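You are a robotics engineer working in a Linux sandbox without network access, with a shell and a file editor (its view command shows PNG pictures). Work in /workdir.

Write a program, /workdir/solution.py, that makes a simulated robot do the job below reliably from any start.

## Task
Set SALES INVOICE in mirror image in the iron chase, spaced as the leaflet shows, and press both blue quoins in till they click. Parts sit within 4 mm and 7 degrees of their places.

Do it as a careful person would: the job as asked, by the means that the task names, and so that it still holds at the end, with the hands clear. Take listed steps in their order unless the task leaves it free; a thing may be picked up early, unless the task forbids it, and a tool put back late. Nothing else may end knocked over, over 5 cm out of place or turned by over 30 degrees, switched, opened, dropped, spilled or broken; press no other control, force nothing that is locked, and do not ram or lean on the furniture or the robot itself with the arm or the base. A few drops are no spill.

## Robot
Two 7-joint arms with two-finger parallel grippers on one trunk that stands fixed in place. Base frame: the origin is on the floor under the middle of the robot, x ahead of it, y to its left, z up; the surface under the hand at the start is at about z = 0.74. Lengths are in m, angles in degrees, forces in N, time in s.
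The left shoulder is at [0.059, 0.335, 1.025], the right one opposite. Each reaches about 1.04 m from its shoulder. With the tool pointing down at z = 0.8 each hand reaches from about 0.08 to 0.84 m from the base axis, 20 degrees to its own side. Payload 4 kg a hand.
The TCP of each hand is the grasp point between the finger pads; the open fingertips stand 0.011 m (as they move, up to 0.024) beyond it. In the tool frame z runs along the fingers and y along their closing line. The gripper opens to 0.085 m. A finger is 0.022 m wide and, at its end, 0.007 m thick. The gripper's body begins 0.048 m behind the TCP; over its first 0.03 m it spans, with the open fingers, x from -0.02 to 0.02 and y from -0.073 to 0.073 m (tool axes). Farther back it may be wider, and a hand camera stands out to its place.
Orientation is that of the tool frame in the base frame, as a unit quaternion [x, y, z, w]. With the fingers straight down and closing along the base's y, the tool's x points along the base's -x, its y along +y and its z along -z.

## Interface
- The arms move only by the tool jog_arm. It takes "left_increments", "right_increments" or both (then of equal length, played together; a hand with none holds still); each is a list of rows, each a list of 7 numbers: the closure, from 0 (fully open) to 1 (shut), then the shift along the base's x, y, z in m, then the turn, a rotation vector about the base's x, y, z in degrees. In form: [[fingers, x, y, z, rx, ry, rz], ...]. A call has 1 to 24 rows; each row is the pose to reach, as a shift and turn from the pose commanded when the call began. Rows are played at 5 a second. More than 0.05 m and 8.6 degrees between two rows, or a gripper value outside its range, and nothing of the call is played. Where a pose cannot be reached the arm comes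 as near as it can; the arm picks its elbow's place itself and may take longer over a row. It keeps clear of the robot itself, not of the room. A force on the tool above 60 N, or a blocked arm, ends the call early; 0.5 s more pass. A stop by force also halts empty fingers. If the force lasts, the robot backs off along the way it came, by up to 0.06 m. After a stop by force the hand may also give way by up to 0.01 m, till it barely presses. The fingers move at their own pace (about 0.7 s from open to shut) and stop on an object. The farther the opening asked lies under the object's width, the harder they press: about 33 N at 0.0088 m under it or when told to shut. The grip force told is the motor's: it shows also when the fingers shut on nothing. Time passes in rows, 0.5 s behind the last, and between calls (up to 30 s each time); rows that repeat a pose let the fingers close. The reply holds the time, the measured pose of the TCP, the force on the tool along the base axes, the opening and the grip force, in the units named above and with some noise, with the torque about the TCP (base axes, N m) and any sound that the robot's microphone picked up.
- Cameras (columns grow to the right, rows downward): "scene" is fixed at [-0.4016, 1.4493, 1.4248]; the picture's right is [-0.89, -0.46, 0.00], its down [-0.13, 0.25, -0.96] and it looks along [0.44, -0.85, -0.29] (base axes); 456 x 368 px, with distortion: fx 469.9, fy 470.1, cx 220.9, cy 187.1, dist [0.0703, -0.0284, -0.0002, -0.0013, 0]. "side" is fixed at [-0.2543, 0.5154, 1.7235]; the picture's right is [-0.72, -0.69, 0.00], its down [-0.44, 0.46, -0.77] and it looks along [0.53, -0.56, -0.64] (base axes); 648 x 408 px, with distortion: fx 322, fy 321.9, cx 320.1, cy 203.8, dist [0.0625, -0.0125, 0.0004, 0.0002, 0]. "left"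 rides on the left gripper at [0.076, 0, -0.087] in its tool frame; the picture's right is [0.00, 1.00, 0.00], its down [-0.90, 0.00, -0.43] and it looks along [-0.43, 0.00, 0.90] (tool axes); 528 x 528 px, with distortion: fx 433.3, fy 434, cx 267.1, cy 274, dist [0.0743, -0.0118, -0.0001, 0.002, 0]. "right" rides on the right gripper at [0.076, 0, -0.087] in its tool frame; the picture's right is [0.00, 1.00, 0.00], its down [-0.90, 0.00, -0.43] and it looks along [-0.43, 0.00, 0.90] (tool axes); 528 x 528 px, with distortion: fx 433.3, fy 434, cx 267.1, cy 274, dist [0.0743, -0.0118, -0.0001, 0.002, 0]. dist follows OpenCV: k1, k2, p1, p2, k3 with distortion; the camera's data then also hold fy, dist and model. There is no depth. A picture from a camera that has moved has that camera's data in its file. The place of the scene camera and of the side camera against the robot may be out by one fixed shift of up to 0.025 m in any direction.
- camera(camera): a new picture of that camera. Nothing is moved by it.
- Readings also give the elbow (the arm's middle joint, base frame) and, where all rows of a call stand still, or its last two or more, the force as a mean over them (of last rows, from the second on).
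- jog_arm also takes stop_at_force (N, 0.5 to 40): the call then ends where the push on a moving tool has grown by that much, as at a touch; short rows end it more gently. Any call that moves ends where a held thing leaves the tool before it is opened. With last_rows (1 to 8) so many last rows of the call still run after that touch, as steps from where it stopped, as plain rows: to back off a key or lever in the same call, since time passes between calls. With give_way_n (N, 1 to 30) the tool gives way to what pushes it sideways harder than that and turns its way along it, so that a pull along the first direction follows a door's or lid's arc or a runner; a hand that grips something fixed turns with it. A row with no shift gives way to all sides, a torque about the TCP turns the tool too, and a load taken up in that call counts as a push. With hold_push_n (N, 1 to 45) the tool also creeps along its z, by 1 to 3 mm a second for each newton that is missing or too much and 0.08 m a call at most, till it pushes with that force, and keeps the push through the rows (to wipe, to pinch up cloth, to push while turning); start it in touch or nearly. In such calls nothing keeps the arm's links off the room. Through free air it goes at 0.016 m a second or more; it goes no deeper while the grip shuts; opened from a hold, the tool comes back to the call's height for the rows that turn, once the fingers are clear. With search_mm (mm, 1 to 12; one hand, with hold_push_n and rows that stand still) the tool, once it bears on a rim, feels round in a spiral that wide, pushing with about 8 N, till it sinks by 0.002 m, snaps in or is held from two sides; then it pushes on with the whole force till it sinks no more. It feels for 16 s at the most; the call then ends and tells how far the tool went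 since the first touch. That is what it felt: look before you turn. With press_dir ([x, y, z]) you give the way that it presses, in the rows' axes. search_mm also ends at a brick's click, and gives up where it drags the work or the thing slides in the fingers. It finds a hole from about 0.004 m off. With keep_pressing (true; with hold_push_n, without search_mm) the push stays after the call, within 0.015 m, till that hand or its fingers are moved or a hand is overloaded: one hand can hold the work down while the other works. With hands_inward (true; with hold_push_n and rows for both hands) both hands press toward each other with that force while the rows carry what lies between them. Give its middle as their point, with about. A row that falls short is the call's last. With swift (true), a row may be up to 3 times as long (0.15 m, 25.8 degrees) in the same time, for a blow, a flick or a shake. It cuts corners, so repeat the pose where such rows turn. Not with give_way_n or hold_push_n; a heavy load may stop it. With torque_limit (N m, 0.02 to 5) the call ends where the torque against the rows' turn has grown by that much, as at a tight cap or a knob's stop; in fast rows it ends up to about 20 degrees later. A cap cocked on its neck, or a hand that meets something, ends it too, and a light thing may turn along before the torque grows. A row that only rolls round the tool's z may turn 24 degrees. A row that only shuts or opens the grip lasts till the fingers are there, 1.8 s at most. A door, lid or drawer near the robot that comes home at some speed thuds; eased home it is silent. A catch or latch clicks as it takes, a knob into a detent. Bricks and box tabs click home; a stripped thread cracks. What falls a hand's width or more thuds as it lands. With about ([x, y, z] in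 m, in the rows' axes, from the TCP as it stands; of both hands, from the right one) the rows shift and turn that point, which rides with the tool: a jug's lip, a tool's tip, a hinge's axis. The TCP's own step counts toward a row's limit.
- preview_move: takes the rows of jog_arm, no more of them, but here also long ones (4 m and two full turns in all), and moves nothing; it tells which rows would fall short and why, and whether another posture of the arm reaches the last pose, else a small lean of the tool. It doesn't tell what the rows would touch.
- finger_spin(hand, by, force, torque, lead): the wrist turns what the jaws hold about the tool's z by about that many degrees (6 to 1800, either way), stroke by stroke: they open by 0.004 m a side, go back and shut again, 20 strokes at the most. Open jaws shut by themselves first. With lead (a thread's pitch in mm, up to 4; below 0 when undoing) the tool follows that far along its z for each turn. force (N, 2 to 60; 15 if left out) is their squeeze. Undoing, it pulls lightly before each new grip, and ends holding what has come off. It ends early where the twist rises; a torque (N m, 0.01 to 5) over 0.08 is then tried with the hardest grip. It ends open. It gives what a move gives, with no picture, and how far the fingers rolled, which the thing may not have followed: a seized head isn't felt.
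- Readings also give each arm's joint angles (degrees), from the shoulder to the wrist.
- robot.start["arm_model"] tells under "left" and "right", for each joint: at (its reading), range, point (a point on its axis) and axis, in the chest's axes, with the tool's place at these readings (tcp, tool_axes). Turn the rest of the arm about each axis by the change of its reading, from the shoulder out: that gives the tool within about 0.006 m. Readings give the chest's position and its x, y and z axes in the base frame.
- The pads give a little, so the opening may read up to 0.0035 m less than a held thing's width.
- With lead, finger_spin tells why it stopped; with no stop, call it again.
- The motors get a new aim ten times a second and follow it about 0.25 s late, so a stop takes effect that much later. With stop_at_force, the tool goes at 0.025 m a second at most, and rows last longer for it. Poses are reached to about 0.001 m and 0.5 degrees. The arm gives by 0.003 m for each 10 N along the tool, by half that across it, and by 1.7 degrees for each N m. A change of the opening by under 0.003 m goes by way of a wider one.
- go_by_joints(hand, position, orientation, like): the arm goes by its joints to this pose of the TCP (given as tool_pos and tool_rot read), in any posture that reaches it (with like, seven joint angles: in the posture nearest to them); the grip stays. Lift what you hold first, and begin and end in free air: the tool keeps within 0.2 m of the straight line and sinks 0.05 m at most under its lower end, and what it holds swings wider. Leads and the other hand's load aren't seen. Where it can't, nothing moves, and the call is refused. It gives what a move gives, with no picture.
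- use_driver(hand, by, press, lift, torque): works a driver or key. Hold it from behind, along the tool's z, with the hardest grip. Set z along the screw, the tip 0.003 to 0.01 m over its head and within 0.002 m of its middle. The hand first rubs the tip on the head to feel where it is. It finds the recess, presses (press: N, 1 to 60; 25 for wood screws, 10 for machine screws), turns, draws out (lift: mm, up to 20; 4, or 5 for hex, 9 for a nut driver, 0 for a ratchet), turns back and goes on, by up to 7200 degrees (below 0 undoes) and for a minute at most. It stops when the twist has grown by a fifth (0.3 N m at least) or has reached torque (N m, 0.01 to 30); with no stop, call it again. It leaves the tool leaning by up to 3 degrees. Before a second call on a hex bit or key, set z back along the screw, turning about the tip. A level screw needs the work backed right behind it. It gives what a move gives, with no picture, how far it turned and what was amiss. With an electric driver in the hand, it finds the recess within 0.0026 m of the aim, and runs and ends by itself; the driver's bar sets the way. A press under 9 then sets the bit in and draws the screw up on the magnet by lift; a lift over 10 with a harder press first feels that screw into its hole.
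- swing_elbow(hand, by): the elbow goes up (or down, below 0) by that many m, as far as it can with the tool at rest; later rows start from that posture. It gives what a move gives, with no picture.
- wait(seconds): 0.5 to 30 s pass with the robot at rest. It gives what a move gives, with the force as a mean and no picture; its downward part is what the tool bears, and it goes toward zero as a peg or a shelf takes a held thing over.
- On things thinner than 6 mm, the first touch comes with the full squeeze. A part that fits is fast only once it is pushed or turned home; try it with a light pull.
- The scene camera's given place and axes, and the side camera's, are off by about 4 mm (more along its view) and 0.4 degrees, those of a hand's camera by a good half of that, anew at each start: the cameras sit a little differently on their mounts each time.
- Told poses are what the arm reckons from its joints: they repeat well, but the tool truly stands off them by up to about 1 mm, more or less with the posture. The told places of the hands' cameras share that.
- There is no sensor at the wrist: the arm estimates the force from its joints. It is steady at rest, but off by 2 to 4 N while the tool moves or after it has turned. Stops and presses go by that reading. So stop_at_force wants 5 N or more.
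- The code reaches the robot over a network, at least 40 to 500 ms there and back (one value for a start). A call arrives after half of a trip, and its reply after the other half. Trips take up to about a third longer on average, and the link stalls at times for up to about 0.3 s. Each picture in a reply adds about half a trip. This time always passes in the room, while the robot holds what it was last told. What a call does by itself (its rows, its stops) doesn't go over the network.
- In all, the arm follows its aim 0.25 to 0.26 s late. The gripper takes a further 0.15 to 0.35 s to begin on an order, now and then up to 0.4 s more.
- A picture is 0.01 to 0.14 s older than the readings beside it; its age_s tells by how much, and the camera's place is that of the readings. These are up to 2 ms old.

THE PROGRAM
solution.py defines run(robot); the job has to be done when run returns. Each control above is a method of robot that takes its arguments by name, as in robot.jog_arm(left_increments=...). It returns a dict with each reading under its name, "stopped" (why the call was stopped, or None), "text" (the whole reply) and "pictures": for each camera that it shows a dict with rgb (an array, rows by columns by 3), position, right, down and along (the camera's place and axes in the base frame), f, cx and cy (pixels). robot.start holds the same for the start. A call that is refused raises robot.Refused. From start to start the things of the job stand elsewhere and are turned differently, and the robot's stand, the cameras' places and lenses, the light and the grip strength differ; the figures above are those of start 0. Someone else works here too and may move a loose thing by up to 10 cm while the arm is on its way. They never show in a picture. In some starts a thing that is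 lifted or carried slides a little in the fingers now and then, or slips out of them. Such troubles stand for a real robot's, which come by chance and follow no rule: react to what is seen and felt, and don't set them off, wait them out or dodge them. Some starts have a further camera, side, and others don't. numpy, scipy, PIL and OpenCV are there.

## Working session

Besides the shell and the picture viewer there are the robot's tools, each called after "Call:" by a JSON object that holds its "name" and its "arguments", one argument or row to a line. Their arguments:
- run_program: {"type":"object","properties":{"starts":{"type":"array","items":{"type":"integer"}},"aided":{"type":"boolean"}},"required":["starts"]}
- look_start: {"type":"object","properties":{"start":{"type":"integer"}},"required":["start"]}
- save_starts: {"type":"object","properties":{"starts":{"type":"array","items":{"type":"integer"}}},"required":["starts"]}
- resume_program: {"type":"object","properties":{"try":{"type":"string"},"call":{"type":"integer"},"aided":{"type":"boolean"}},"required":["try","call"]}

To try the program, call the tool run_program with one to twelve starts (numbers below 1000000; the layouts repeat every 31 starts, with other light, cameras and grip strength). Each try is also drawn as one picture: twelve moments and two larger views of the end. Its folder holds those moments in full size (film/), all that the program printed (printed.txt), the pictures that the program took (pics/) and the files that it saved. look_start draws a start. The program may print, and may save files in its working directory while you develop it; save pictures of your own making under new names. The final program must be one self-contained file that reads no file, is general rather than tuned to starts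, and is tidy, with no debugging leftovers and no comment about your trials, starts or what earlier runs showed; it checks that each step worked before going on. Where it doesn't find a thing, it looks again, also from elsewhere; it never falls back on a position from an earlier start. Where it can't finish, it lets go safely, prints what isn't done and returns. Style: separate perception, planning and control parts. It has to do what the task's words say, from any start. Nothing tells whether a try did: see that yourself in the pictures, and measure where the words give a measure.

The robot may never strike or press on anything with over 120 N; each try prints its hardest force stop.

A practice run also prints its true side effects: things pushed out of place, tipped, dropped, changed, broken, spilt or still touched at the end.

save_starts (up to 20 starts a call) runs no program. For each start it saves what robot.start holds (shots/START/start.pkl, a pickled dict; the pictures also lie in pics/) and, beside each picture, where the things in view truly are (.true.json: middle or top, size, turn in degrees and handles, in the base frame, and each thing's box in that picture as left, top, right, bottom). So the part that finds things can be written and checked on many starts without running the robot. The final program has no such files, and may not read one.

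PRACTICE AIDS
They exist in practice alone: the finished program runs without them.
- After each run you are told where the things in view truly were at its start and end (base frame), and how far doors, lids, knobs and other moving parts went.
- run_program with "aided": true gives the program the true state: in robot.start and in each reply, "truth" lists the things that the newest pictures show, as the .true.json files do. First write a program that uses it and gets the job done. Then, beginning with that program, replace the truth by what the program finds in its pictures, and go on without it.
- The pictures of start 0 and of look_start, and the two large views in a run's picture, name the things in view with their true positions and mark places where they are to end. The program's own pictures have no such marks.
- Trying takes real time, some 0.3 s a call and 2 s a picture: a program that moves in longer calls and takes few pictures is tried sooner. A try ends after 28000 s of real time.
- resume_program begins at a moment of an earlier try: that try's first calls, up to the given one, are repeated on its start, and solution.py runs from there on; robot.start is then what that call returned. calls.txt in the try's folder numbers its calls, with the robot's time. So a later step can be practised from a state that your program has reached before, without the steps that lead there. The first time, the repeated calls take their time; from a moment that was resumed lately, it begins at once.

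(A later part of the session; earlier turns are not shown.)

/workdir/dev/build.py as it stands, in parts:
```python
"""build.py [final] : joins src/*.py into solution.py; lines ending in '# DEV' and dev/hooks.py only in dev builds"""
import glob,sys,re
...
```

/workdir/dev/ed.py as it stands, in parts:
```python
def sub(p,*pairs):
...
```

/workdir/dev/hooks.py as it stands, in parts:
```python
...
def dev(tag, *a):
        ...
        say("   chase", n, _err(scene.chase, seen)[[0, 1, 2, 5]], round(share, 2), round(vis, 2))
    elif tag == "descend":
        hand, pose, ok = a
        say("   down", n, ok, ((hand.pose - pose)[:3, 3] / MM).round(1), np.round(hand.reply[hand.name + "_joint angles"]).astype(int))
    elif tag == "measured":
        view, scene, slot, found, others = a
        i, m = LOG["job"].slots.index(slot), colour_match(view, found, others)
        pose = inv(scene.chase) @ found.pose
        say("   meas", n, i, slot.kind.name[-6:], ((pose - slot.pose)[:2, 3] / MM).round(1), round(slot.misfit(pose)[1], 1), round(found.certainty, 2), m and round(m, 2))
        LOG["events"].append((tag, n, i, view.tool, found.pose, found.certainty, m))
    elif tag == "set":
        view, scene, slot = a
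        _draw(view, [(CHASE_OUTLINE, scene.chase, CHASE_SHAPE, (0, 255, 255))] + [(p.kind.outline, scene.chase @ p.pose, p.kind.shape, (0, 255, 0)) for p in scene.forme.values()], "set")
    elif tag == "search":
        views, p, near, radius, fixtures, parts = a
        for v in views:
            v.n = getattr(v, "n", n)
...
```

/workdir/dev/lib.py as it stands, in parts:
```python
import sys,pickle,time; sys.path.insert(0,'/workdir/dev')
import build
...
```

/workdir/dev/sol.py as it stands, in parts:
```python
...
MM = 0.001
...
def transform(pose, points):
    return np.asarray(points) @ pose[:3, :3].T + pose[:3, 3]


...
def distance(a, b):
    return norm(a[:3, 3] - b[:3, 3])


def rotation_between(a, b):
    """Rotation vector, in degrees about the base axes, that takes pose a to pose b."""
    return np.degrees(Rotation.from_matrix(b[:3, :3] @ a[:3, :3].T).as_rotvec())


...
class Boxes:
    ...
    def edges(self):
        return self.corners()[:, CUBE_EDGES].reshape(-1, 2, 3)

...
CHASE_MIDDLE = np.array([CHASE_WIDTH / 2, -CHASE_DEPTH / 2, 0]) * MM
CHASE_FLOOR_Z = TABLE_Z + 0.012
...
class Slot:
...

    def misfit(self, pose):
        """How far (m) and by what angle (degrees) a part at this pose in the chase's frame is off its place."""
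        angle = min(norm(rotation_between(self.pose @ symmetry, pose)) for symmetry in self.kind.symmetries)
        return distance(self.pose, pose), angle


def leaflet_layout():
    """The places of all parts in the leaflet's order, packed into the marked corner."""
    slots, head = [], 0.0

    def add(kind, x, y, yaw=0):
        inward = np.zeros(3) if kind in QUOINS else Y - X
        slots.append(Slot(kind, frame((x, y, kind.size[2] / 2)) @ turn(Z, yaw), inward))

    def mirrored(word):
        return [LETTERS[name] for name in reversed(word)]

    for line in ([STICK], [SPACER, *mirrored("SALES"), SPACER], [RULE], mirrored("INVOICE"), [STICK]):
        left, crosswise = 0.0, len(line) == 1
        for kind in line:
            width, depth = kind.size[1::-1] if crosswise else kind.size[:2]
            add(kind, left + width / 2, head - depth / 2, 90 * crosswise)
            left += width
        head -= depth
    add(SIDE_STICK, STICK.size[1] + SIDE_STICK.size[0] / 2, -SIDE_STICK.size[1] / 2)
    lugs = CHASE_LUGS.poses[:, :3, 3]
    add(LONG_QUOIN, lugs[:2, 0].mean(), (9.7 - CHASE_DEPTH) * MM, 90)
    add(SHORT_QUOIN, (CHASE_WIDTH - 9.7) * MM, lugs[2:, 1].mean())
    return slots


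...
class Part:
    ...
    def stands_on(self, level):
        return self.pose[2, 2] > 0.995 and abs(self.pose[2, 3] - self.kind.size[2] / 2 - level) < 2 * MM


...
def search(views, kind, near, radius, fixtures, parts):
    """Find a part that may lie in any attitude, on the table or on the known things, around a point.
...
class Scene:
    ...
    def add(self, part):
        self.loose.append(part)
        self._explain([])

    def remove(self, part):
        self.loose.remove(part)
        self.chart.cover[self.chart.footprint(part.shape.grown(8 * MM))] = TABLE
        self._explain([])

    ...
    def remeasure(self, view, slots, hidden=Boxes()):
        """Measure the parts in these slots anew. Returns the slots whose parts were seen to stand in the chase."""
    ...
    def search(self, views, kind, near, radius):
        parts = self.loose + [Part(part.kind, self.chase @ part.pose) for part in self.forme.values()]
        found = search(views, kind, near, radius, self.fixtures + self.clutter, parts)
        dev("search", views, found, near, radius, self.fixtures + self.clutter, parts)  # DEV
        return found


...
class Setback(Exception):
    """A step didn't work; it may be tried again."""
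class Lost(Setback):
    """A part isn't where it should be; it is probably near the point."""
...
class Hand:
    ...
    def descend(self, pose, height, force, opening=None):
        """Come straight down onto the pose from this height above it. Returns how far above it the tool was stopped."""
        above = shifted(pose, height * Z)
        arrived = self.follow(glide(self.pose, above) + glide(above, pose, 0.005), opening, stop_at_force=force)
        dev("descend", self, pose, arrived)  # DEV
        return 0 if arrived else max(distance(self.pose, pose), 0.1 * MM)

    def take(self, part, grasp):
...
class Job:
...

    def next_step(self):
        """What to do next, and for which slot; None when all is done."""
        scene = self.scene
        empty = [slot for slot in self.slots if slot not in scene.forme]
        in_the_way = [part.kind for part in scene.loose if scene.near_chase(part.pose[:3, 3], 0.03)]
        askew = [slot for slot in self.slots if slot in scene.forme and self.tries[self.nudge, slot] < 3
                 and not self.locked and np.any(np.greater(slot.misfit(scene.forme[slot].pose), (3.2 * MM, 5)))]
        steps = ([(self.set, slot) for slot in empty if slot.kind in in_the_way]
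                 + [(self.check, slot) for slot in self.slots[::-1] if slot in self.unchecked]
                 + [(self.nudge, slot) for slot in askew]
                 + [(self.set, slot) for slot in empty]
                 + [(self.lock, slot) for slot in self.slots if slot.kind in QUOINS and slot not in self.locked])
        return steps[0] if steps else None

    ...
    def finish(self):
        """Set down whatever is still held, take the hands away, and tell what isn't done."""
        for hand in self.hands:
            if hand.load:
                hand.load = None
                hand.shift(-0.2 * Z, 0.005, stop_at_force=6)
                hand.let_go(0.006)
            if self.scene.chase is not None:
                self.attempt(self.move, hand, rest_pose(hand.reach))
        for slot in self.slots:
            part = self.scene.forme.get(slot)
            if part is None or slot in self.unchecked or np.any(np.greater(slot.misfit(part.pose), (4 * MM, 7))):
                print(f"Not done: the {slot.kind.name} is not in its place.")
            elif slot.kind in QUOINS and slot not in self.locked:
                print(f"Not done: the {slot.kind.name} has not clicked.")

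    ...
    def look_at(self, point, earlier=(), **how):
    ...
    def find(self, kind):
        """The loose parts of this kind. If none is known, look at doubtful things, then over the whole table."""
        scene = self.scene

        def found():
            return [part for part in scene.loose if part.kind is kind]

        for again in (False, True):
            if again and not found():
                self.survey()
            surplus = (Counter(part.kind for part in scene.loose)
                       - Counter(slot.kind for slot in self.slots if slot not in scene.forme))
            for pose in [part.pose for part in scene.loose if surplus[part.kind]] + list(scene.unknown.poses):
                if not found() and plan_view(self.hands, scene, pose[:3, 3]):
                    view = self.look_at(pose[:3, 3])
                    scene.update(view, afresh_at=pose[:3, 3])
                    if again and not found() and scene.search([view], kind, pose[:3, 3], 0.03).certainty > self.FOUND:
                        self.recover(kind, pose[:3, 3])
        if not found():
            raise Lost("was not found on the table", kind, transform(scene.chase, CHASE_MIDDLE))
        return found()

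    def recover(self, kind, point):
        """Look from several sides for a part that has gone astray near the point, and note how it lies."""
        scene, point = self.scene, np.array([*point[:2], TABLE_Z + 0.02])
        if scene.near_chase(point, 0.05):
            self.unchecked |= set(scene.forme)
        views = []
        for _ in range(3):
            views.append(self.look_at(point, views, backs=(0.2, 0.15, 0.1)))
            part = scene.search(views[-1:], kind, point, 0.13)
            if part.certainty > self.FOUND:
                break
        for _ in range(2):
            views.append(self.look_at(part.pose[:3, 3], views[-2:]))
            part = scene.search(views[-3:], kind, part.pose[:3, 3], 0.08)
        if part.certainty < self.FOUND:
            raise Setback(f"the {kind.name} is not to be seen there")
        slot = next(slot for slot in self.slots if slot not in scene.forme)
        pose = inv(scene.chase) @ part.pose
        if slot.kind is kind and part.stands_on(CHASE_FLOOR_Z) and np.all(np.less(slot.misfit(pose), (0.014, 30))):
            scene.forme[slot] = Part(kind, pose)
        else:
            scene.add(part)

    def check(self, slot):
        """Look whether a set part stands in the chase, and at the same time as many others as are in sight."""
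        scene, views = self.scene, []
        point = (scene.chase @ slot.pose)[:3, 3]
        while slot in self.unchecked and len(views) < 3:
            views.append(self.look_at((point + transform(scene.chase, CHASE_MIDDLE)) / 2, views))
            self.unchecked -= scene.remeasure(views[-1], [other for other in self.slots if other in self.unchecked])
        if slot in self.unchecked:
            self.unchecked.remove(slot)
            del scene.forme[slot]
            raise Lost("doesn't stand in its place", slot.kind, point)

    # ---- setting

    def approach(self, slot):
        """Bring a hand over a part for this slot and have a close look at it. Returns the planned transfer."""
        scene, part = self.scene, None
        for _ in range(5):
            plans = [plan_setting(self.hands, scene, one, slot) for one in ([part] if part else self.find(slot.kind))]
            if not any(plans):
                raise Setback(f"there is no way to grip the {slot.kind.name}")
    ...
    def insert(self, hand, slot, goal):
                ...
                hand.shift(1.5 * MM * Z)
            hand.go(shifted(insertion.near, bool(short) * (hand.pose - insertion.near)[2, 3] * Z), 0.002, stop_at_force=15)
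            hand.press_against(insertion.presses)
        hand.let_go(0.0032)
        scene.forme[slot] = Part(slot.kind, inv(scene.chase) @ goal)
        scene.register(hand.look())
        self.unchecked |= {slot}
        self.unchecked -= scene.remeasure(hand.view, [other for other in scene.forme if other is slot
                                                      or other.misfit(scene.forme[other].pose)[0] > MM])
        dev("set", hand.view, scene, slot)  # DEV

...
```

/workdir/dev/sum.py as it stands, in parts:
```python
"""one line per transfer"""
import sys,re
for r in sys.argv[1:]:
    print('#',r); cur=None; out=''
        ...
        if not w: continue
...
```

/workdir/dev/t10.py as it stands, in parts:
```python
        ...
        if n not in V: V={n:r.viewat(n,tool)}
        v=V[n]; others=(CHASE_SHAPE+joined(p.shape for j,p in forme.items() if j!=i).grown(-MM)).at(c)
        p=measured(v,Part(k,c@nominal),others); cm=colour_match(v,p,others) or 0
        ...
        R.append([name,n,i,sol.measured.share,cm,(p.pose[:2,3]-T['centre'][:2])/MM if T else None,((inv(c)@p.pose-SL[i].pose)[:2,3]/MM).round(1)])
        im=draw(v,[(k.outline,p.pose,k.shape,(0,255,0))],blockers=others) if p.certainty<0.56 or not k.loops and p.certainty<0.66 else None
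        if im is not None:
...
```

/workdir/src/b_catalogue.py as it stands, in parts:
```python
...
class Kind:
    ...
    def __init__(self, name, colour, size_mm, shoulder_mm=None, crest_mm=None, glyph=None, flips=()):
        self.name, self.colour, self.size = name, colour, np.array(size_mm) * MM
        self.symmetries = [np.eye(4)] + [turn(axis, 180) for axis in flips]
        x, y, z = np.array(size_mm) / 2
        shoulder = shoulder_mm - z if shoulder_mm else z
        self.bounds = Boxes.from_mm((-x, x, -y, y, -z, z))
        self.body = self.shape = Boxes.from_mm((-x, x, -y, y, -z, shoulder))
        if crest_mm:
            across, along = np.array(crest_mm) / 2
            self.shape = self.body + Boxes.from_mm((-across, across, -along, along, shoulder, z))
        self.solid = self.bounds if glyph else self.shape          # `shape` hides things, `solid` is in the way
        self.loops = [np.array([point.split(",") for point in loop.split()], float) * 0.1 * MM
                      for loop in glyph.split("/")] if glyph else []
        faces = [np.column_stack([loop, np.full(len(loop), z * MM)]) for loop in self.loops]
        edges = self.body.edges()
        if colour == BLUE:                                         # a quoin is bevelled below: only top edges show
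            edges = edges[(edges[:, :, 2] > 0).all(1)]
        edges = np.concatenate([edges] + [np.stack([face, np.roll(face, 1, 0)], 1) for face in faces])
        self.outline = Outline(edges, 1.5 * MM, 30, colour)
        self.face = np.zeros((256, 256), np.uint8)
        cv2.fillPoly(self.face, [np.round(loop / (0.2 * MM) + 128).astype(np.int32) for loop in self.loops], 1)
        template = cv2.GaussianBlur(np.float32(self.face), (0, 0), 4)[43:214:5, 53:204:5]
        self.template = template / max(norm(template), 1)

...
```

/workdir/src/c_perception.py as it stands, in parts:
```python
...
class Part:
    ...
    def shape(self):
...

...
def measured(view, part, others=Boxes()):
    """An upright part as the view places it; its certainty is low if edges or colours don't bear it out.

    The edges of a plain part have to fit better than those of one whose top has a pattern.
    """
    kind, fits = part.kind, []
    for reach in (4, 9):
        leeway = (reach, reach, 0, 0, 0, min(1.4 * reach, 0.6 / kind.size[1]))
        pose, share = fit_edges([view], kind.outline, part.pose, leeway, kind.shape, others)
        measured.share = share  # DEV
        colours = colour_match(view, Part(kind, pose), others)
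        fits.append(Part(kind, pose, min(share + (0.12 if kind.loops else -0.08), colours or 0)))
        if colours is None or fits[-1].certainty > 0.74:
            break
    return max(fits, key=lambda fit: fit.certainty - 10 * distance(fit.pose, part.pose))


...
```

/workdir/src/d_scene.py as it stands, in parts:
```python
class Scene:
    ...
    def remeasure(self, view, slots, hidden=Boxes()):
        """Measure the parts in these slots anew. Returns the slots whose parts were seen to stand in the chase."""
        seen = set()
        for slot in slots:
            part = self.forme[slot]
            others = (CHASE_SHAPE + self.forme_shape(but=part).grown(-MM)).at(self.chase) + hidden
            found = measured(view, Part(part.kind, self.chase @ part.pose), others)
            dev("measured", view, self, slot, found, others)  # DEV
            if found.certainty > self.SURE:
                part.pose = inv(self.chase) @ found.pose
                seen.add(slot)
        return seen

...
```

View /workdir/view/a.png

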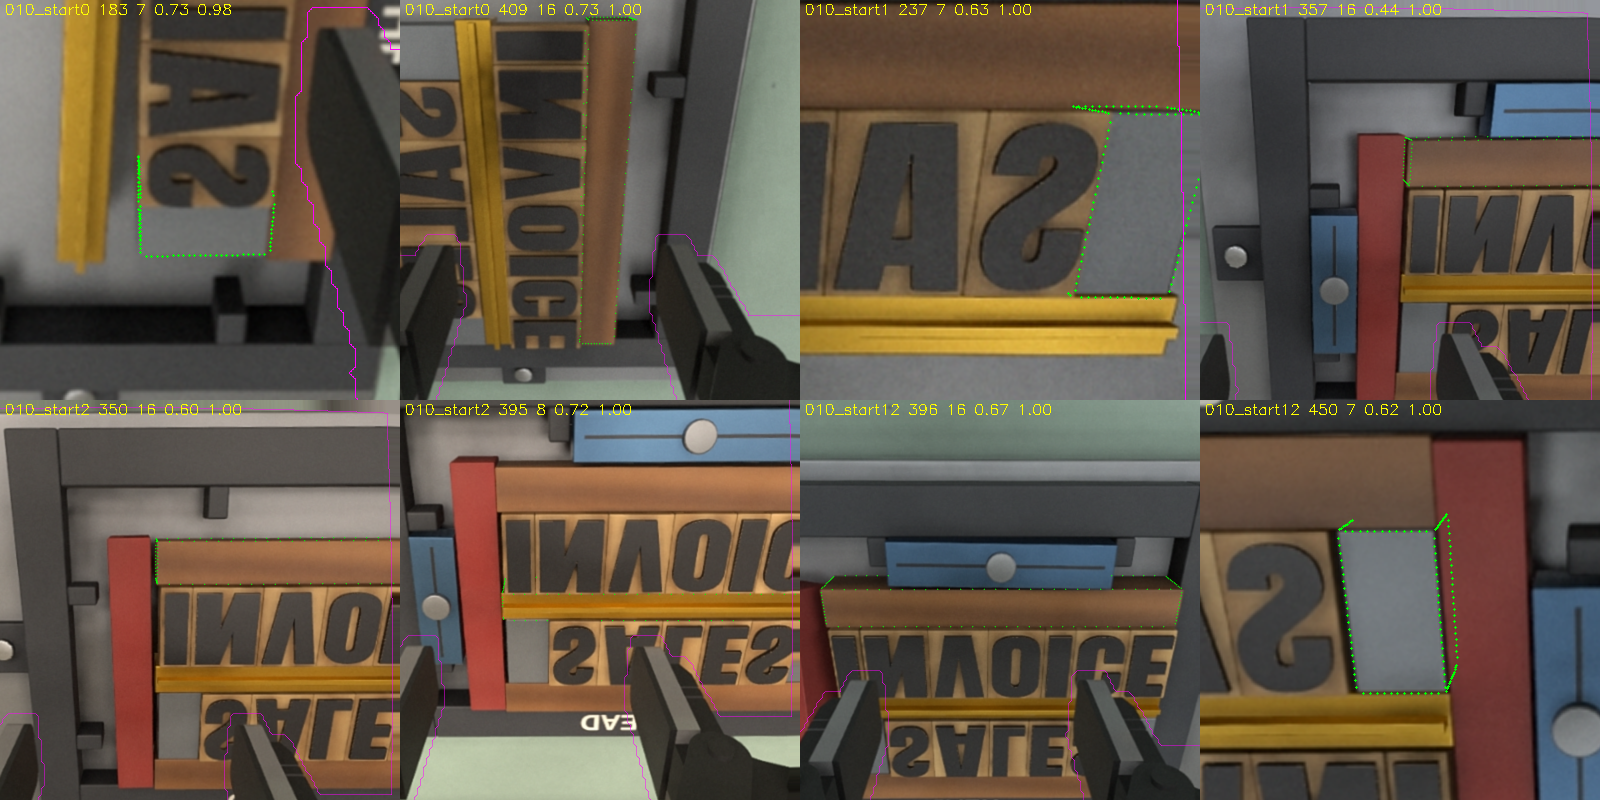

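```bash
cd /workdir && sed -i 's/self.forme_shape(but=part).grown(-MM)).at(self.chase) + hidden/self.forme_shape(but=part).grown(MM * (X + Y - Z))).at(self.chase) + hidden/' src/d_scene.py && sed -i 's/if j!=i).grown(-MM))/if j!=i).grown(MM*(X+Y-Z)))/' dev/t10.py && cd dev && time python t10.py 010_start0 010_start1 010_start2 010_start12 2>&1 | tail -40
```

```text
BAD ['010_start1', 282, 12] [0.67 0.8 ] [ 3. -1.] [0.8 0.5]
BAD ['010_start1', 365, 1] [1. 1.] [-0.5  2.1] [-1.2 -0.3]
BAD ['010_start12', 54, 0] [0.89 1.  ] [0.3 6.1] [ 0.2 -0.2]
BAD ['010_start12', 86, 3] [0.89 0.8 ] [-1.5 -1.6] [ 2.8 -1.8]
BAD ['010_start12', 322, 15] [0.69 0.69] [1.8 0.4] [ 1.2 -2.5]
BAD ['010_start12', 396, 0] [0.71 1.  ] [0.3 4.3] [ 0.  -0.3]
brass rule 35 [0.   0.67 0.9 ] [0.8 1.  1. ]
lead spacer 54 [0.46 0.77 0.97] [0. 1. 1.]
letter A 30 [0.57 0.71 0.86] [0.8  0.81 0.88]
letter C 42 [0.49 0.71 0.82] [0.   0.75 0.8 ]
letter E 54 [0.57 0.66 0.8 ] [0.76 0.8  0.86]
letter I 60 [0.5  0.58 0.72] [0.69 0.73 0.86]
letter L 35 [0.65 0.75 0.82] [0.79 0.8  0.89]
letter N 27 [0.56 0.59 0.72] [0.87 0.88 0.93]
letter O 32 [0.41 0.45 0.7 ] [0.78 0.8  0.86]
letter S 55 [0.59 0.67 0.81] [0.7  0.79 0.84]
letter V 23 [0.55 0.61 0.73] [0.87 0.88 0.92]
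long quoin 14 [0.88 0.93 1.  ] [0.97 0.97 0.98]
long spacing stick 63 [0.6  0.7  0.89] [1. 1. 1.]
red side stick 32 [0.34 0.46 0.78] [0.93 1.   1.  ]
short quoin 12 [0.94 0.98 0.99] [0.95 0.95 0.96]
39
real	0m20.530s
user	0m40.204s
sys	0m0.275s
```

View /workdir/view/a.png

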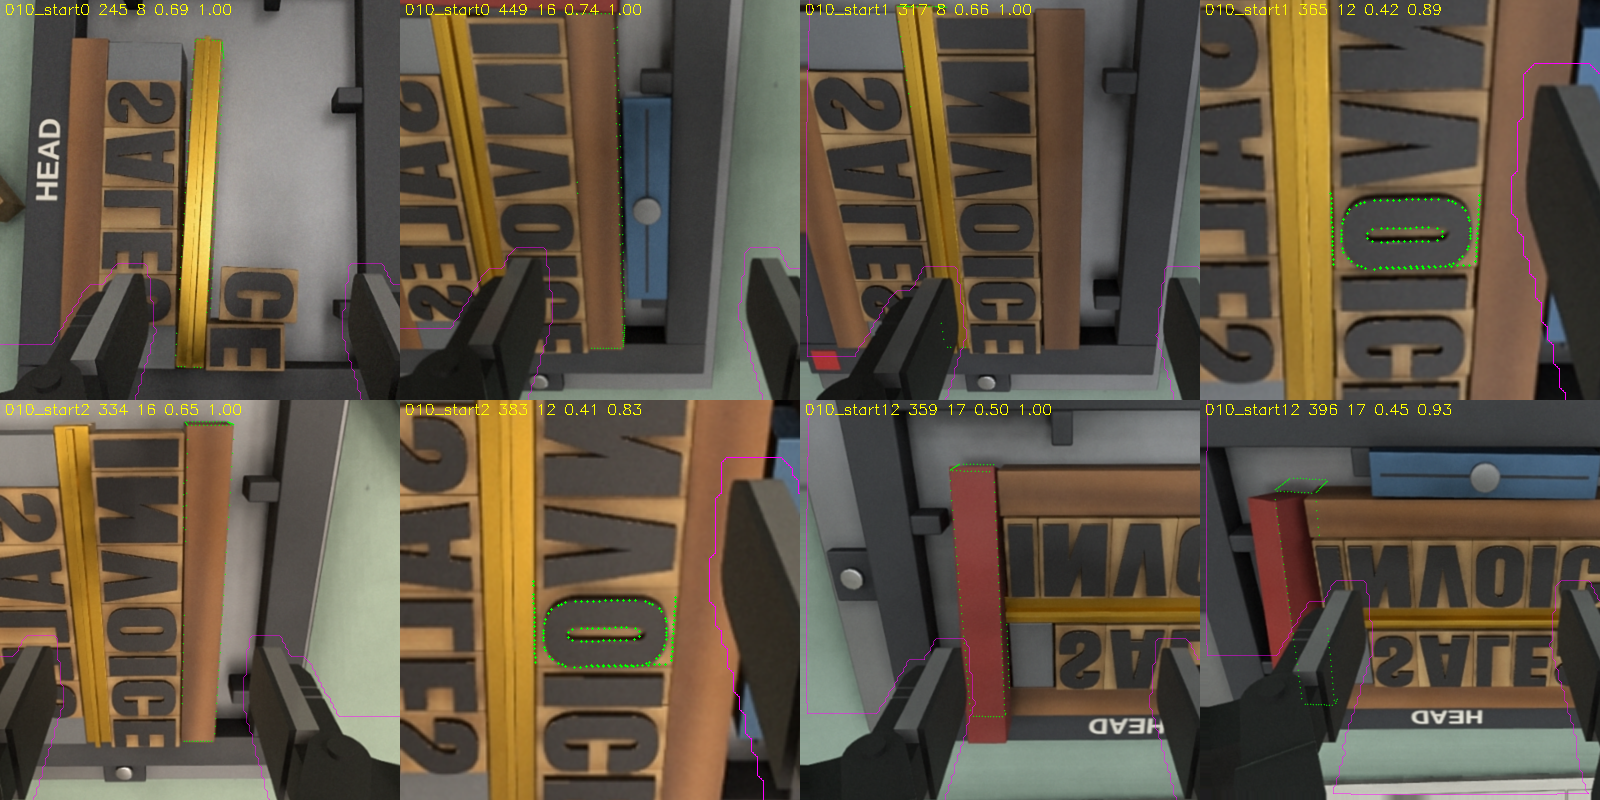

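```bash
cd /workdir && cat > /tmp/e1.py <<'EOF'
import sys; sys.path.insert(0,'/workdir/dev')
from ed import sub
sub('src/c_perception.py',('0.12 if kind.loops','0.17 if kind.loops'))
sub('src/b_catalogue.py',('''        edges = self.body.edges()
''','''        edges = self.shape.edges()
'''))
EOF
python /tmp/e1.py && cd dev && sed -i 's/if p.certainty<0.56 or not k.loops and p.certainty<0.66 else/if k is RULE else/' t10.py && python t10.py 010_start0 010_start1 010_start2 010_start12 2>&1 | grep -v ^letter
```

```text
BAD ['010_start1', 282, 12] [0.67 0.8 ] [ 3. -1.] [0.8 0.5]
BAD ['010_start1', 282, 14] [0.59 0.98] [ 1.9 -0.4] [1.5 0.1]
BAD ['010_start1', 365, 1] [1. 1.] [-0.5  2.1] [-1.2 -0.3]
BAD ['010_start12', 54, 0] [0.89 1.  ] [0.3 6.1] [ 0.2 -0.2]
BAD ['010_start12', 86, 3] [0.89 0.8 ] [-1.5 -1.6] [ 2.8 -1.8]
BAD ['010_start12', 322, 15] [0.69 0.69] [1.8 0.4] [ 1.2 -2.5]
BAD ['010_start12', 396, 0] [0.71 1.  ] [0.3 4.3] [ 0.  -0.3]
brass rule 35 [0.4  0.48 0.66] [0.49 0.74 1.  ]
lead spacer 54 [0.46 0.76 0.97] [0. 1. 1.]
long quoin 14 [0.88 0.93 1.  ] [0.97 0.97 0.98]
long spacing stick 63 [0.6  0.71 0.89] [1. 1. 1.]
red side stick 32 [0.33 0.45 0.78] [0.93 1.   1.  ]
short quoin 12 [0.94 0.98 0.99] [0.95 0.95 0.96]
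35
```

View /workdir/view/a.png

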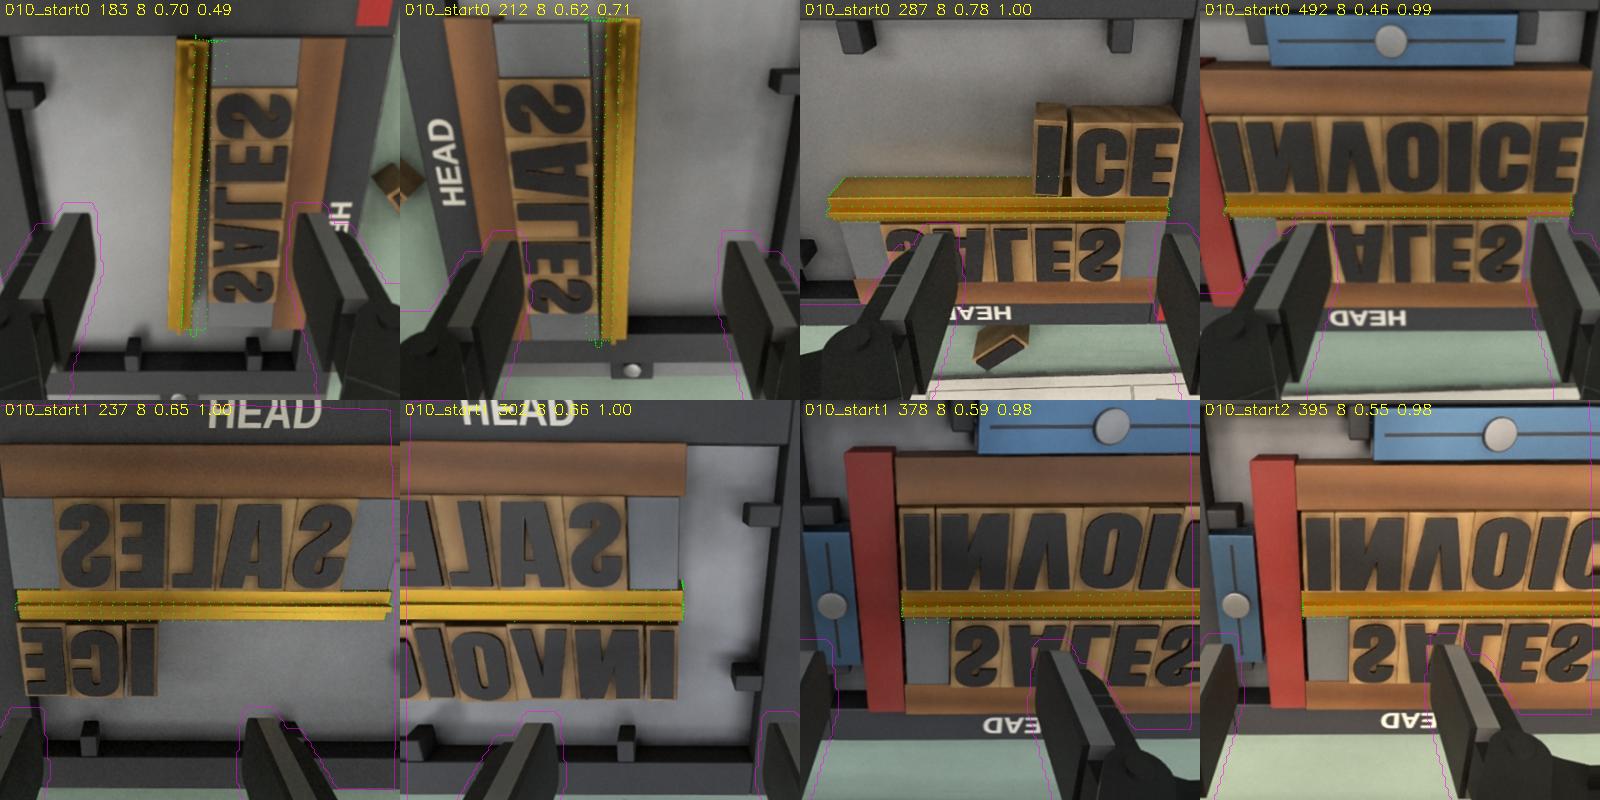

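```bash
cd /workdir && cat > /tmp/e1.py <<'EOF'
import sys; sys.path.insert(0,'/workdir/dev')
from ed import sub
sub('src/b_catalogue.py',('edges = self.shape.edges()','edges = self.body.edges()'))
sub('src/f_control.py',
('''        return 0 if arrived else max(distance(self.pose, pose), 0.1 * MM)
''','''        short = (self.pose - pose)[2, 3]
        return 0 if arrived and short < 2.5 * MM else max(distance(self.pose, pose), 0.1 * MM)
'''))
sub('src/g_job.py',
(('''        if part.certainty < self.FOUND:
            raise Setback(f"the {kind.name} is not to be seen there")''','    # ---- setting'),
'''        if part.certainty < self.FOUND:
            raise Setback(f"the {kind.name} is not to be seen there")
        if not any(self.adopt(part, slot) for slot in self.empty_slots()[:1]):
            scene.add(part)

    def adopt(self, part, slot):
        """Count a part as set if it stands near enough to the slot to be nudged home."""
        pose = inv(self.scene.chase) @ part.pose
        if part.kind is slot.kind and part.stands_on(CHASE_FLOOR_Z) and slot.holds(pose, 0.014, 30):
            self.scene.forme[slot] = Part(part.kind, pose)
        return slot in self.scene.forme

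    def check(self, slot):
        """Look whether a set part stands in the chase, and at the same time as many others as are in sight."""
        scene, views = self.scene, []
        point = (scene.chase @ slot.pose)[:3, 3]
        while slot in self.unchecked and len(views) < 3:
            views.append(self.look_at((point + transform(scene.chase, CHASE_MIDDLE)) / 2, views))
            self.unchecked -= scene.remeasure(views[-1], [other for other in self.slots if other in self.unchecked])
        if slot in self.unchecked:
            self.unchecked.remove(slot)
            del scene.forme[slot]
            part = scene.search(views, slot.kind, point, 0.02)
            if part.certainty < self.FOUND or not self.adopt(part, slot):
                raise Lost("doesn't stand in its place", slot.kind, point)

'''),
('''    def next_step(self):''','''    def empty_slots(self):
        return [slot for slot in self.slots if slot not in self.scene.forme]

    def next_step(self):'''),
('''        scene = self.scene
        empty = [slot for slot in self.slots if slot not in scene.forme]
''','''        scene, empty = self.scene, self.empty_slots()
'''),
('and not self.locked and np.any(np.greater(slot.misfit(scene.forme[slot].pose), (3.2 * MM, 5)))]','and not self.locked and not slot.holds(scene.forme[slot].pose, 3.2 * MM, 5)]'),
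('np.any(np.greater(slot.misfit(part.pose), (4 * MM, 7)))','not slot.holds(part.pose, 4 * MM, 7)'),
('''Counter(slot.kind for slot in self.slots if slot not in scene.forme))''','''Counter(slot.kind for slot in self.empty_slots()))'''),
('''or other.misfit(scene.forme[other].pose)[0] > MM])''','''or not other.holds(scene.forme[other].pose, MM, 3)])'''))
sub('src/b_catalogue.py',
(('    def misfit(self, pose):','def leaflet_layout'),'''    def holds(self, pose, within, degrees):
        """Whether a part at this pose in the chase's frame is within this distance and angle of its place."""
        angle = min(norm(rotation_between(self.pose @ symmetry, pose)) for symmetry in self.kind.symmetries)
        self.angle = angle  # DEV
        return distance(self.pose, pose) <= within and angle <= degrees


'''))
sub('dev/hooks.py',('round(slot.misfit(pose)[1], 1)','(slot.holds(pose, 0, 0), round(slot.angle, 1))[1]'))
EOF
python /tmp/e1.py && grep -n misfit src/* dev/*.py | grep -v sol.py; python dev/build.py
```

```text
1753 lines
```

Call:
{"name": "run_program", "arguments": {
  "starts": [3,4,5,9],
  "aided": true
}}

```text
start 3: the program ran to its end; ended at 575 s after 171 calls; force stops 0; side effects: none; picture: runs/011_start3/film.png
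truly, at the start (base frame, m): letter s block middle [0.503, -0.013, 0.752], turned 121.0 degrees; letter a block middle [0.547, 0.041, 0.752], turned 61.0 degrees; letter l block middle [0.531, 0.276, 0.752], turned -162.0 degrees; letter e block middle [0.753, 0.206, 0.752], turned -14.0 degrees; letter s block middle [0.568, 0.157, 0.752], turned 25.0 degrees; letter i block middle [0.669, 0.357, 0.752], turned -23.0 degrees; letter n block middle [0.644, 0.015, 0.752], turned -68.0 degrees; letter v block middle [0.823, -0.195, 0.752], turned 158.0 degrees; letter o block middle [0.631, 0.082, 0.752], turned -117.0 degrees; letter i block middle [0.475, 0.247, 0.752], turned -171.0 degrees; letter c block middle [0.762, 0.089, 0.752], turned 137.0 degrees; letter e block middle [0.492, 0.091, 0.752], turned -149.0 degrees; lead spacer middle [0.603, -0.603, 0.749], turned -149.0 degrees; lead spacer middle [0.522, -0.133, 0.749], turned 97.0 degrees; long spacing stick middle [0.491, -0.257, 0.749], turned 52.0 degrees; long spacing stick middle [0.724, -0.513, 0.749], turned -14.0 degrees
truly, at the end (base frame, m): letter s block middle [0.503, -0.013, 0.752], turned 121.0 degrees; letter a block middle [0.547, 0.041, 0.752], turned 61.0 degrees; letter l block middle [0.531, 0.276, 0.752], turned -162.0 degrees; letter e block middle [0.753, 0.206, 0.752], turned -14.0 degrees; letter s block middle [0.568, 0.157, 0.752], turned 25.0 degrees; letter i block middle [0.669, 0.357, 0.752], turned -23.0 degrees; letter n block middle [0.644, 0.015, 0.752], turned -68.0 degrees; letter v block middle [0.823, -0.195, 0.752], turned 158.0 degrees; letter o block middle [0.631, 0.082, 0.752], turned -117.0 degrees; letter i block middle [0.475, 0.247, 0.752],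 turned -171.0 degrees; letter c block middle [0.762, 0.089, 0.752], turned 137.0 degrees; letter e block middle [0.492, 0.091, 0.752], turned -149.0 degrees; lead spacer middle [0.603, -0.603, 0.749], turned -149.0 degrees; lead spacer middle [0.522, -0.133, 0.749], turned 97.0 degrees; long spacing stick middle [0.416, -0.056, 0.749], turned 140.0 degrees; long spacing stick middle [0.724, -0.513, 0.749], turned -14.0 degrees
done: the letter E is not in its place.
Not done: the letter C is not in its place.
Not done: the letter I is not in its place.
Not done: the letter O is not in its place.
Not done: the letter V is not in its place.
Not done: the letter N is not in its place.
Not done: the letter I is not in its place.
Not done: the long spacing stick is not in its place.
Not done: the red side stick is not in its place.
Not done: the long quoin is not in its place.
Not done: the short quoin is not in its place. 
cpu 178 set 0 locked 0

start 4: the program ran to its end; ended at 1069 s after 440 calls; force stops 0; side effects: none; picture: runs/011_start4/film.png
truly, at the start (base frame, m): letter s block middle [0.694, 0.211, 0.752], turned 166.0 degrees; letter a block middle [0.494, 0.271, 0.752], turned -77.0 degrees; letter l block middle [0.763, 0.086, 0.752], turned -47.0 degrees; letter e block middle [0.466, -0.039, 0.752], turned -150.0 degrees; letter s block middle [0.685, 0.377, 0.752], turned 138.0 degrees; letter i block middle [0.622, 0.355, 0.752], turned 159.0 degrees; letter n block middle [0.441, 0.148, 0.752], turned -108.0 degrees; letter v block middle [0.758, 0.239, 0.752], turned -128.0 degrees; letter o block middle [0.697, 0.286, 0.752], turned 97.0 degrees; letter i block middle [0.555, 0.317, 0.752], turned -156.0 degrees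; letter c block middle [0.578, 0.227, 0.752], turned 26.0 degrees; letter e block middle [0.459, 0.095, 0.752], turned 77.0 degrees; lead spacer middle [0.422, 0.024, 0.749], turned 150.0 degrees; lead spacer middle [0.853, -0.245, 0.749], turned 135.0 degrees; long spacing stick middle [0.35, -0.195, 0.749], turned -45.0 degrees; long spacing stick middle [0.634, -0.25, 0.749], turned -87.0 degrees
truly, at the end (base frame, m): letter s block middle [0.682, 0.083, 0.764], turned -90.0 degrees; letter a block middle [0.682, 0.02, 0.764], turned -90.0 degrees; letter l block middle [0.682, 0.043, 0.764], turned -90.0 degrees; letter e block middle [0.635, 0.103, 0.764], turned -90.0 degrees; letter s block middle [0.682, -0.004, 0.764], turned -90.0 degrees; letter i block middle [0.635, -0.029, 0.764], turned -90.0 degrees; letter n block middle [0.635, -0.007, 0.764], turned 90.0 degrees; letter v block middle [0.635, 0.02, 0.764], turned -90.0 degrees; letter o block middle [0.635, 0.045, 0.764], turned -90.0 degrees; letter i block middle [0.635, 0.064, 0.764], turned -90.0 degrees; letter c block middle [0.635, 0.082, 0.764], turned -90.0 degrees; letter e block middle [0.682, 0.062, 0.764], turned -90.0 degrees; lead spacer middle [0.682, 0.104, 0.761], turned -90.0 degrees; lead spacer middle [0.682, -0.025, 0.761], turned 90.0 degrees; long spacing stick middle [0.707, 0.039, 0.761], turned -90.0 degrees; long spacing stick middle [0.609, 0.039, 0.761], turned -90.0 degrees
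Setback: the long quoin was not between the fingers
Setback: the long quoin was not between the fingers
Setback: the long quoin was not between the fingers
Setback: the long quoin was not between the fingers
Setback: the long quoin was not between the fingers
Setback: the long quoin is no longer where it was
Setback: the long quoin was not between the fingers
Giving up: too many tries with the long quoin
Not done: the long quoin is not in its place.
Not done: the short quoin is not in its place. 
cpu 149 set 18 locked 0

start 5: the program ran to its end; ended at 680 s after 419 calls; force stops 0; side effects: none; picture: runs/011_start5/film.png
truly, at the start (base frame, m): letter s block middle [0.58, 0.278, 0.752], turned -123.0 degrees; letter a block middle [0.738, 0.18, 0.752], turned 33.0 degrees; letter l block middle [0.389, 0.211, 0.752], turned -4.0 degrees; letter e block middle [0.462, 0.076, 0.752], turned 152.0 degrees; letter s block middle [0.566, 0.106, 0.752], turned -141.0 degrees; letter i block middle [0.763, 0.3, 0.752], turned 141.0 degrees; letter n block middle [0.556, 0.008, 0.752], turned 83.0 degrees; letter v block middle [0.718, 0.238, 0.752], turned 58.0 degrees; letter o block middle [0.798, 0.195, 0.752], turned -108.0 degrees; letter i block middle [0.521, 0.246, 0.752], turned 53.0 degrees; letter c block middle [0.636, 0.384, 0.752], turned -119.0 degrees; letter e block middle [0.442, -0.086, 0.752], turned -72.0 degrees; lead spacer middle [0.513, -0.196, 0.749], turned 149.0 degrees; lead spacer middle [0.626, -0.197, 0.749], turned 97.0 degrees; long spacing stick middle [0.511, -0.276, 0.749], turned 150.0 degrees; long spacing stick middle [0.795, -0.251, 0.749], turned -57.0 degrees
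truly, at the end (base frame, m): letter s block middle [0.732, 0.033, 0.764], turned -90.0 degrees; letter a block middle [0.732, -0.03, 0.764], turned -90.0 degrees; letter l block middle [0.732, -0.007, 0.764], turned -90.0 degrees; letter e block middle [0.685, 0.053, 0.764], turned -90.0 degrees; letter s block middle [0.732, -0.054, 0.764], turned -90.0 degrees; letter i block middle [0.685, -0.078, 0.764], turned 90.0 degrees; letter n block middle [0.685, -0.057, 0.764], turned -90.0 degrees; letter v block middle [0.685, -0.03, 0.764], turned -90.0 degrees; letter o block middle [0.685, -0.005, 0.764], turned -90.0 degrees; letter i block middle [0.685, 0.014, 0.764], turned 90.0 degrees; letter c block middle [0.685, 0.032, 0.764], turned -90.0 degrees; letter e block middle [0.732, 0.012, 0.764], turned -90.0 degrees; lead spacer middle [0.732, 0.054, 0.761], turned -90.0 degrees; lead spacer middle [0.732, -0.075, 0.761], turned 90.0 degrees; long spacing stick middle [0.757, -0.011, 0.761], turned 90.0 degrees; long spacing stick middle [0.659, -0.011, 0.761], turned 90.0 degrees
 
cpu 37 set 20 locked 2

start 9: the program ran to its end; ended at 744 s after 439 calls; force stops 0; side effects: none; picture: runs/011_start9/film.png
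truly, at the start (base frame, m): letter s block middle [0.756, 0.273, 0.752], turned 117.0 degrees; letter a block middle [0.439, 0.24, 0.752], turned -4.0 degrees; letter l block middle [0.791, 0.117, 0.752], turned 100.0 degrees; letter e block middle [0.691, 0.251, 0.752], turned 46.0 degrees; letter s block middle [0.551, -0.01, 0.752], turned -58.0 degrees; letter i block middle [0.423, -0.054, 0.752], turned 13.0 degrees; letter n block middle [0.499, -0.119, 0.752], turned 41.0 degrees; letter v block middle [0.682, 0.437, 0.752], turned -87.0 degrees; letter o block middle [0.658, 0.155, 0.752], turned -38.0 degrees; letter i block middle [0.69, 0.364, 0.752], turned 93.0 degrees; letter c block middle [0.832, -0.015, 0.752], turned -54.0 degrees; letter e block middle [0.692, 0.051, 0.752], turned -57.0 degrees; lead spacer middle [0.501, -0.204, 0.749], turned -96.0 degrees; lead spacer middle [0.569, -0.501, 0.749], turned -115.0 degrees; long spacing stick middle [0.529, -0.395, 0.749], turned -179.0 degrees; long spacing stick middle [0.816, -0.219, 0.749], turned -80.0 degrees
truly, at the end (base frame, m): letter s block middle [0.732, -0.154, 0.764], turned -90.0 degrees; letter a block middle [0.732, -0.13, 0.764], turned -90.0 degrees; letter l block middle [0.732, -0.107, 0.764], turned -90.0 degrees; letter e block middle [0.685, -0.047, 0.764], turned -90.0 degrees; letter s block middle [0.732, -0.067, 0.764], turned -90.0 degrees; letter i block middle [0.685, -0.086, 0.764], turned 90.0 degrees; letter n block middle [0.685, -0.157, 0.764], turned -90.0 degrees; letter v block middle [0.685, -0.13, 0.764], turned -90.0 degrees; letter o block middle [0.685, -0.105, 0.764], turned 90.0 degrees; letter i block middle [0.685, -0.179, 0.764],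 turned 90.0 degrees; letter c block middle [0.685, -0.068, 0.764], turned -90.0 degrees; letter e block middle [0.732, -0.088, 0.764], turned -90.0 degrees; lead spacer middle [0.732, -0.175, 0.761], turned 90.0 degrees; lead spacer middle [0.732, -0.046, 0.761], turned 90.0 degrees; long spacing stick middle [0.757, -0.111, 0.761], turned 90.0 degrees; long spacing stick middle [0.659, -0.111, 0.761], turned -90.0 degrees
 
cpu 47 set 20 locked 2
```

```bash
cd /workdir && python dev/sum.py 011_start3 | cut -c1-170 | head -40; python dev/sum.py 011_start4 | cut -c1-170 | tail -n +17 | head -30
```

```text
# 011_start3

0  stick right  c26 w16
      PRINT Setback: the hand didn't get through
      PRINT Setback: the hand didn't get through
      PRINT Setback: the long spacing stick is no longer where it was
      search 37 long spacing stick 1 [719.9 -507.5 753.7] [-0.69, -0.02, 0.73] 1.67
      search 39 long spacing stick 2 [723.6 -512. 749.8] [-0.01, -0.0, 1.0] 1.4
      search 42 long spacing stick 3 [723.5 -512.2 749.3] [0.0, -0.0, 1.0] 1.47
      PRINT Setback: the hand didn't get through
      PRINT Setback: the long spacing stick is no longer where it was
      search 49 long spacing stick 1 [718.3 -507.3 753.3] [-0.65, -0.01, 0.76] 1.66
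      search 51 long spacing stick 2 [723.6 -512.3 749.5] [0.01, 0.0, 1.0] 1.4
      search 54 long spacing stick 3 [723.5 -512.5 749.3] [0.0, 0.0, 1.0] 1.46
      PRINT Setback: the hand didn't get through
      PRINT Setback: the long spacing stick is no longer where it was
      search 61 long spacing stick 1 [719.9 -507.4 752.5] [-0.74, -0.0, 0.67] 1.67
      search 63 long spacing stick 2 [723.6 -512.5 749.3] [0.0, 0.0, 1.0] 1.38
      search 66 long spacing stick 3 [723.5 -512.4 749.4] [-0.0, -0.0, 1.0] 1.45
      PRINT Setback: the hand didn't get through
      PRINT Setback: the long spacing stick is no longer where it was
      search 73 long spacing stick 1 [719.4 -507.5 752.5] [-0.75, -0.0, 0.67] 1.66
      search 75 long spacing stick 2 [723.6 -512.2 749.3] [0.0, -0.0, 1.0] 1.39
      search 78 long spacing stick 3 [723.5 -512.3 749.3] [0.0, 0.0, 1.0] 1.47
      PRINT Setback: the hand didn't get through
      PRINT Setback: the long spacing stick is no longer where it was
      search 85 long spacing stick 1 [718. -508.2 754.3] [-0.72, -0.03, 0.7] 1.65
      search 87 long spacing stick 2 [724. -512.4 749.3] [0.0, 0.0, 1.0] 1.41
      search 90 long spacing stick 3 [723.8 -512.3 749.3] [0.0, 0.0, 1.0] 1.45
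      PRINT Setback: the hand didn't get through
      PRINT Setback: the long spacing stick is no longer where it was
      search 97 long spacing stick 1 [720. -508.2 754.7] [0.75, 0.03, 0.66] 1.67
      search 99 long spacing stick 2 [723.7 -512.1 749.4] [0.01, -0.0, 1.0] 1.39
      search 102 long spacing stick 3 [723.6 -512.4 749.3] [0.0, 0.0, 1.0] 1.46
      PRINT Setback: the hand didn't get through
      PRINT Setback: the long spacing stick is no longer where it was
      search 109 long spacing stick 1 [719.1 -509. 752.5] [0.65, 0.0, 0.76] 1.67
      search 111 long spacing stick 2 [723.7 -512.3 749.3] [0.0, 0.0, 1.0] 1.4
      search 114 long spacing stick 3 [723.5 -512.3 749.3] [0.0, -0.0, 1.0] 1.46
      PRINT Setback: the hand didn't get through
14 etter N left  c244 w28 H[-0.4 -0.1 0.2 0.] 0.81 h11.0 M[1.2 -1.1] 0.4 0.87 0.87
15 etter I left  c259 w13 H[0.2 -0.2 2.9 0.7] 1.0 h8.0 M[1.6 -1.1] 0.0 0.86 0.92
16  stick right  c275 w16 H[0.5 -0.1 -0.7 -0.1] 1.0 h14.0 M[0.7 -1.2] 0.0 0.85 1.0
17  stick right  c290 w16 H[-0.1 -0. -0.6 0.5] 1.0 h13.8 M[1.4 -1.4] 0.1 0.85 1.0
18  quoin right  c305 w18
      PRINT Setback: the long quoin slipped out of the fingers
      search 311 long quoin 1 [490.9 -154.5 753.9] [0.99, 0.11, -0.03] 2.08
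      search 313 long quoin 2 [484.2 -154.5 751.2] [0.0, 0.0, 1.0] 1.45
      search 316 long quoin 3 [487.3 -155.6 749.] [1.0, 0.0, 0.0] 1.51
18 g quoin left STAGE c318 w22 H[2.9 0.6 -1.3 2.1] 0.88
18  quoin right STAGE c329 w18 H[5.5 -0.4 1.3 7.1] 0.18 STOP335[0.7 0.3 3.7]
      PRINT Setback: the long quoin is no longer where it was
      search 342 long quoin 1 [462. 3. 767.8] [0.9, 0.43, 0.04] 1.75
      search 344 long quoin 2 [461. 3.2 754.1] [0.99, -0.11, 0.05] 1.35
      search 347 long quoin 3 [462.7 1.7 751.5] [0.0, -0.01, 1.0] 1.2
      PRINT Setback: the long quoin is no longer where it was
      search 351 long quoin 1 [461.9 0.5 768.2] [-0.9, 0.44, 0.05] 1.72
      search 354 long quoin 2 [461.8 1.4 749.5] [1.0, -0.0, 0.05] 1.46
      search 356 long quoin 3 [461.8 2.3 751.5] [0.97, 0.0, 0.25] 1.3
18  quoin right STAGE c357 w22
      PRINT Setback: the long quoin was not between the fingers
      search 363 long quoin 1 [462.5 2.2 766.3] [-0.92, 0.39, 0.06] 1.68
      search 365 long quoin 2 [461.2 1.1 752.] [-1.0, -0.06, 0.07] 1.33
      search 368 long quoin 3 [462.6 1.8 749.7] [-1.0, 0.0, 0.06] 1.15
18  quoin right STAGE c369 w22
      PRINT Setback: the long quoin was not between the fingers
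      search 375 long quoin 1 [461.6 5.1 772.] [-0.84, -0.54, 0.03] 1.73
      search 377 long quoin 2 [460.4 0.3 749.4] [1.0, 0.0, 0.02] 1.39
      search 380 long quoin 3 [461.1 0.7 749.6] [1.0, 0.0, 0.06] 1.21
18  quoin right STAGE c381 w22
```

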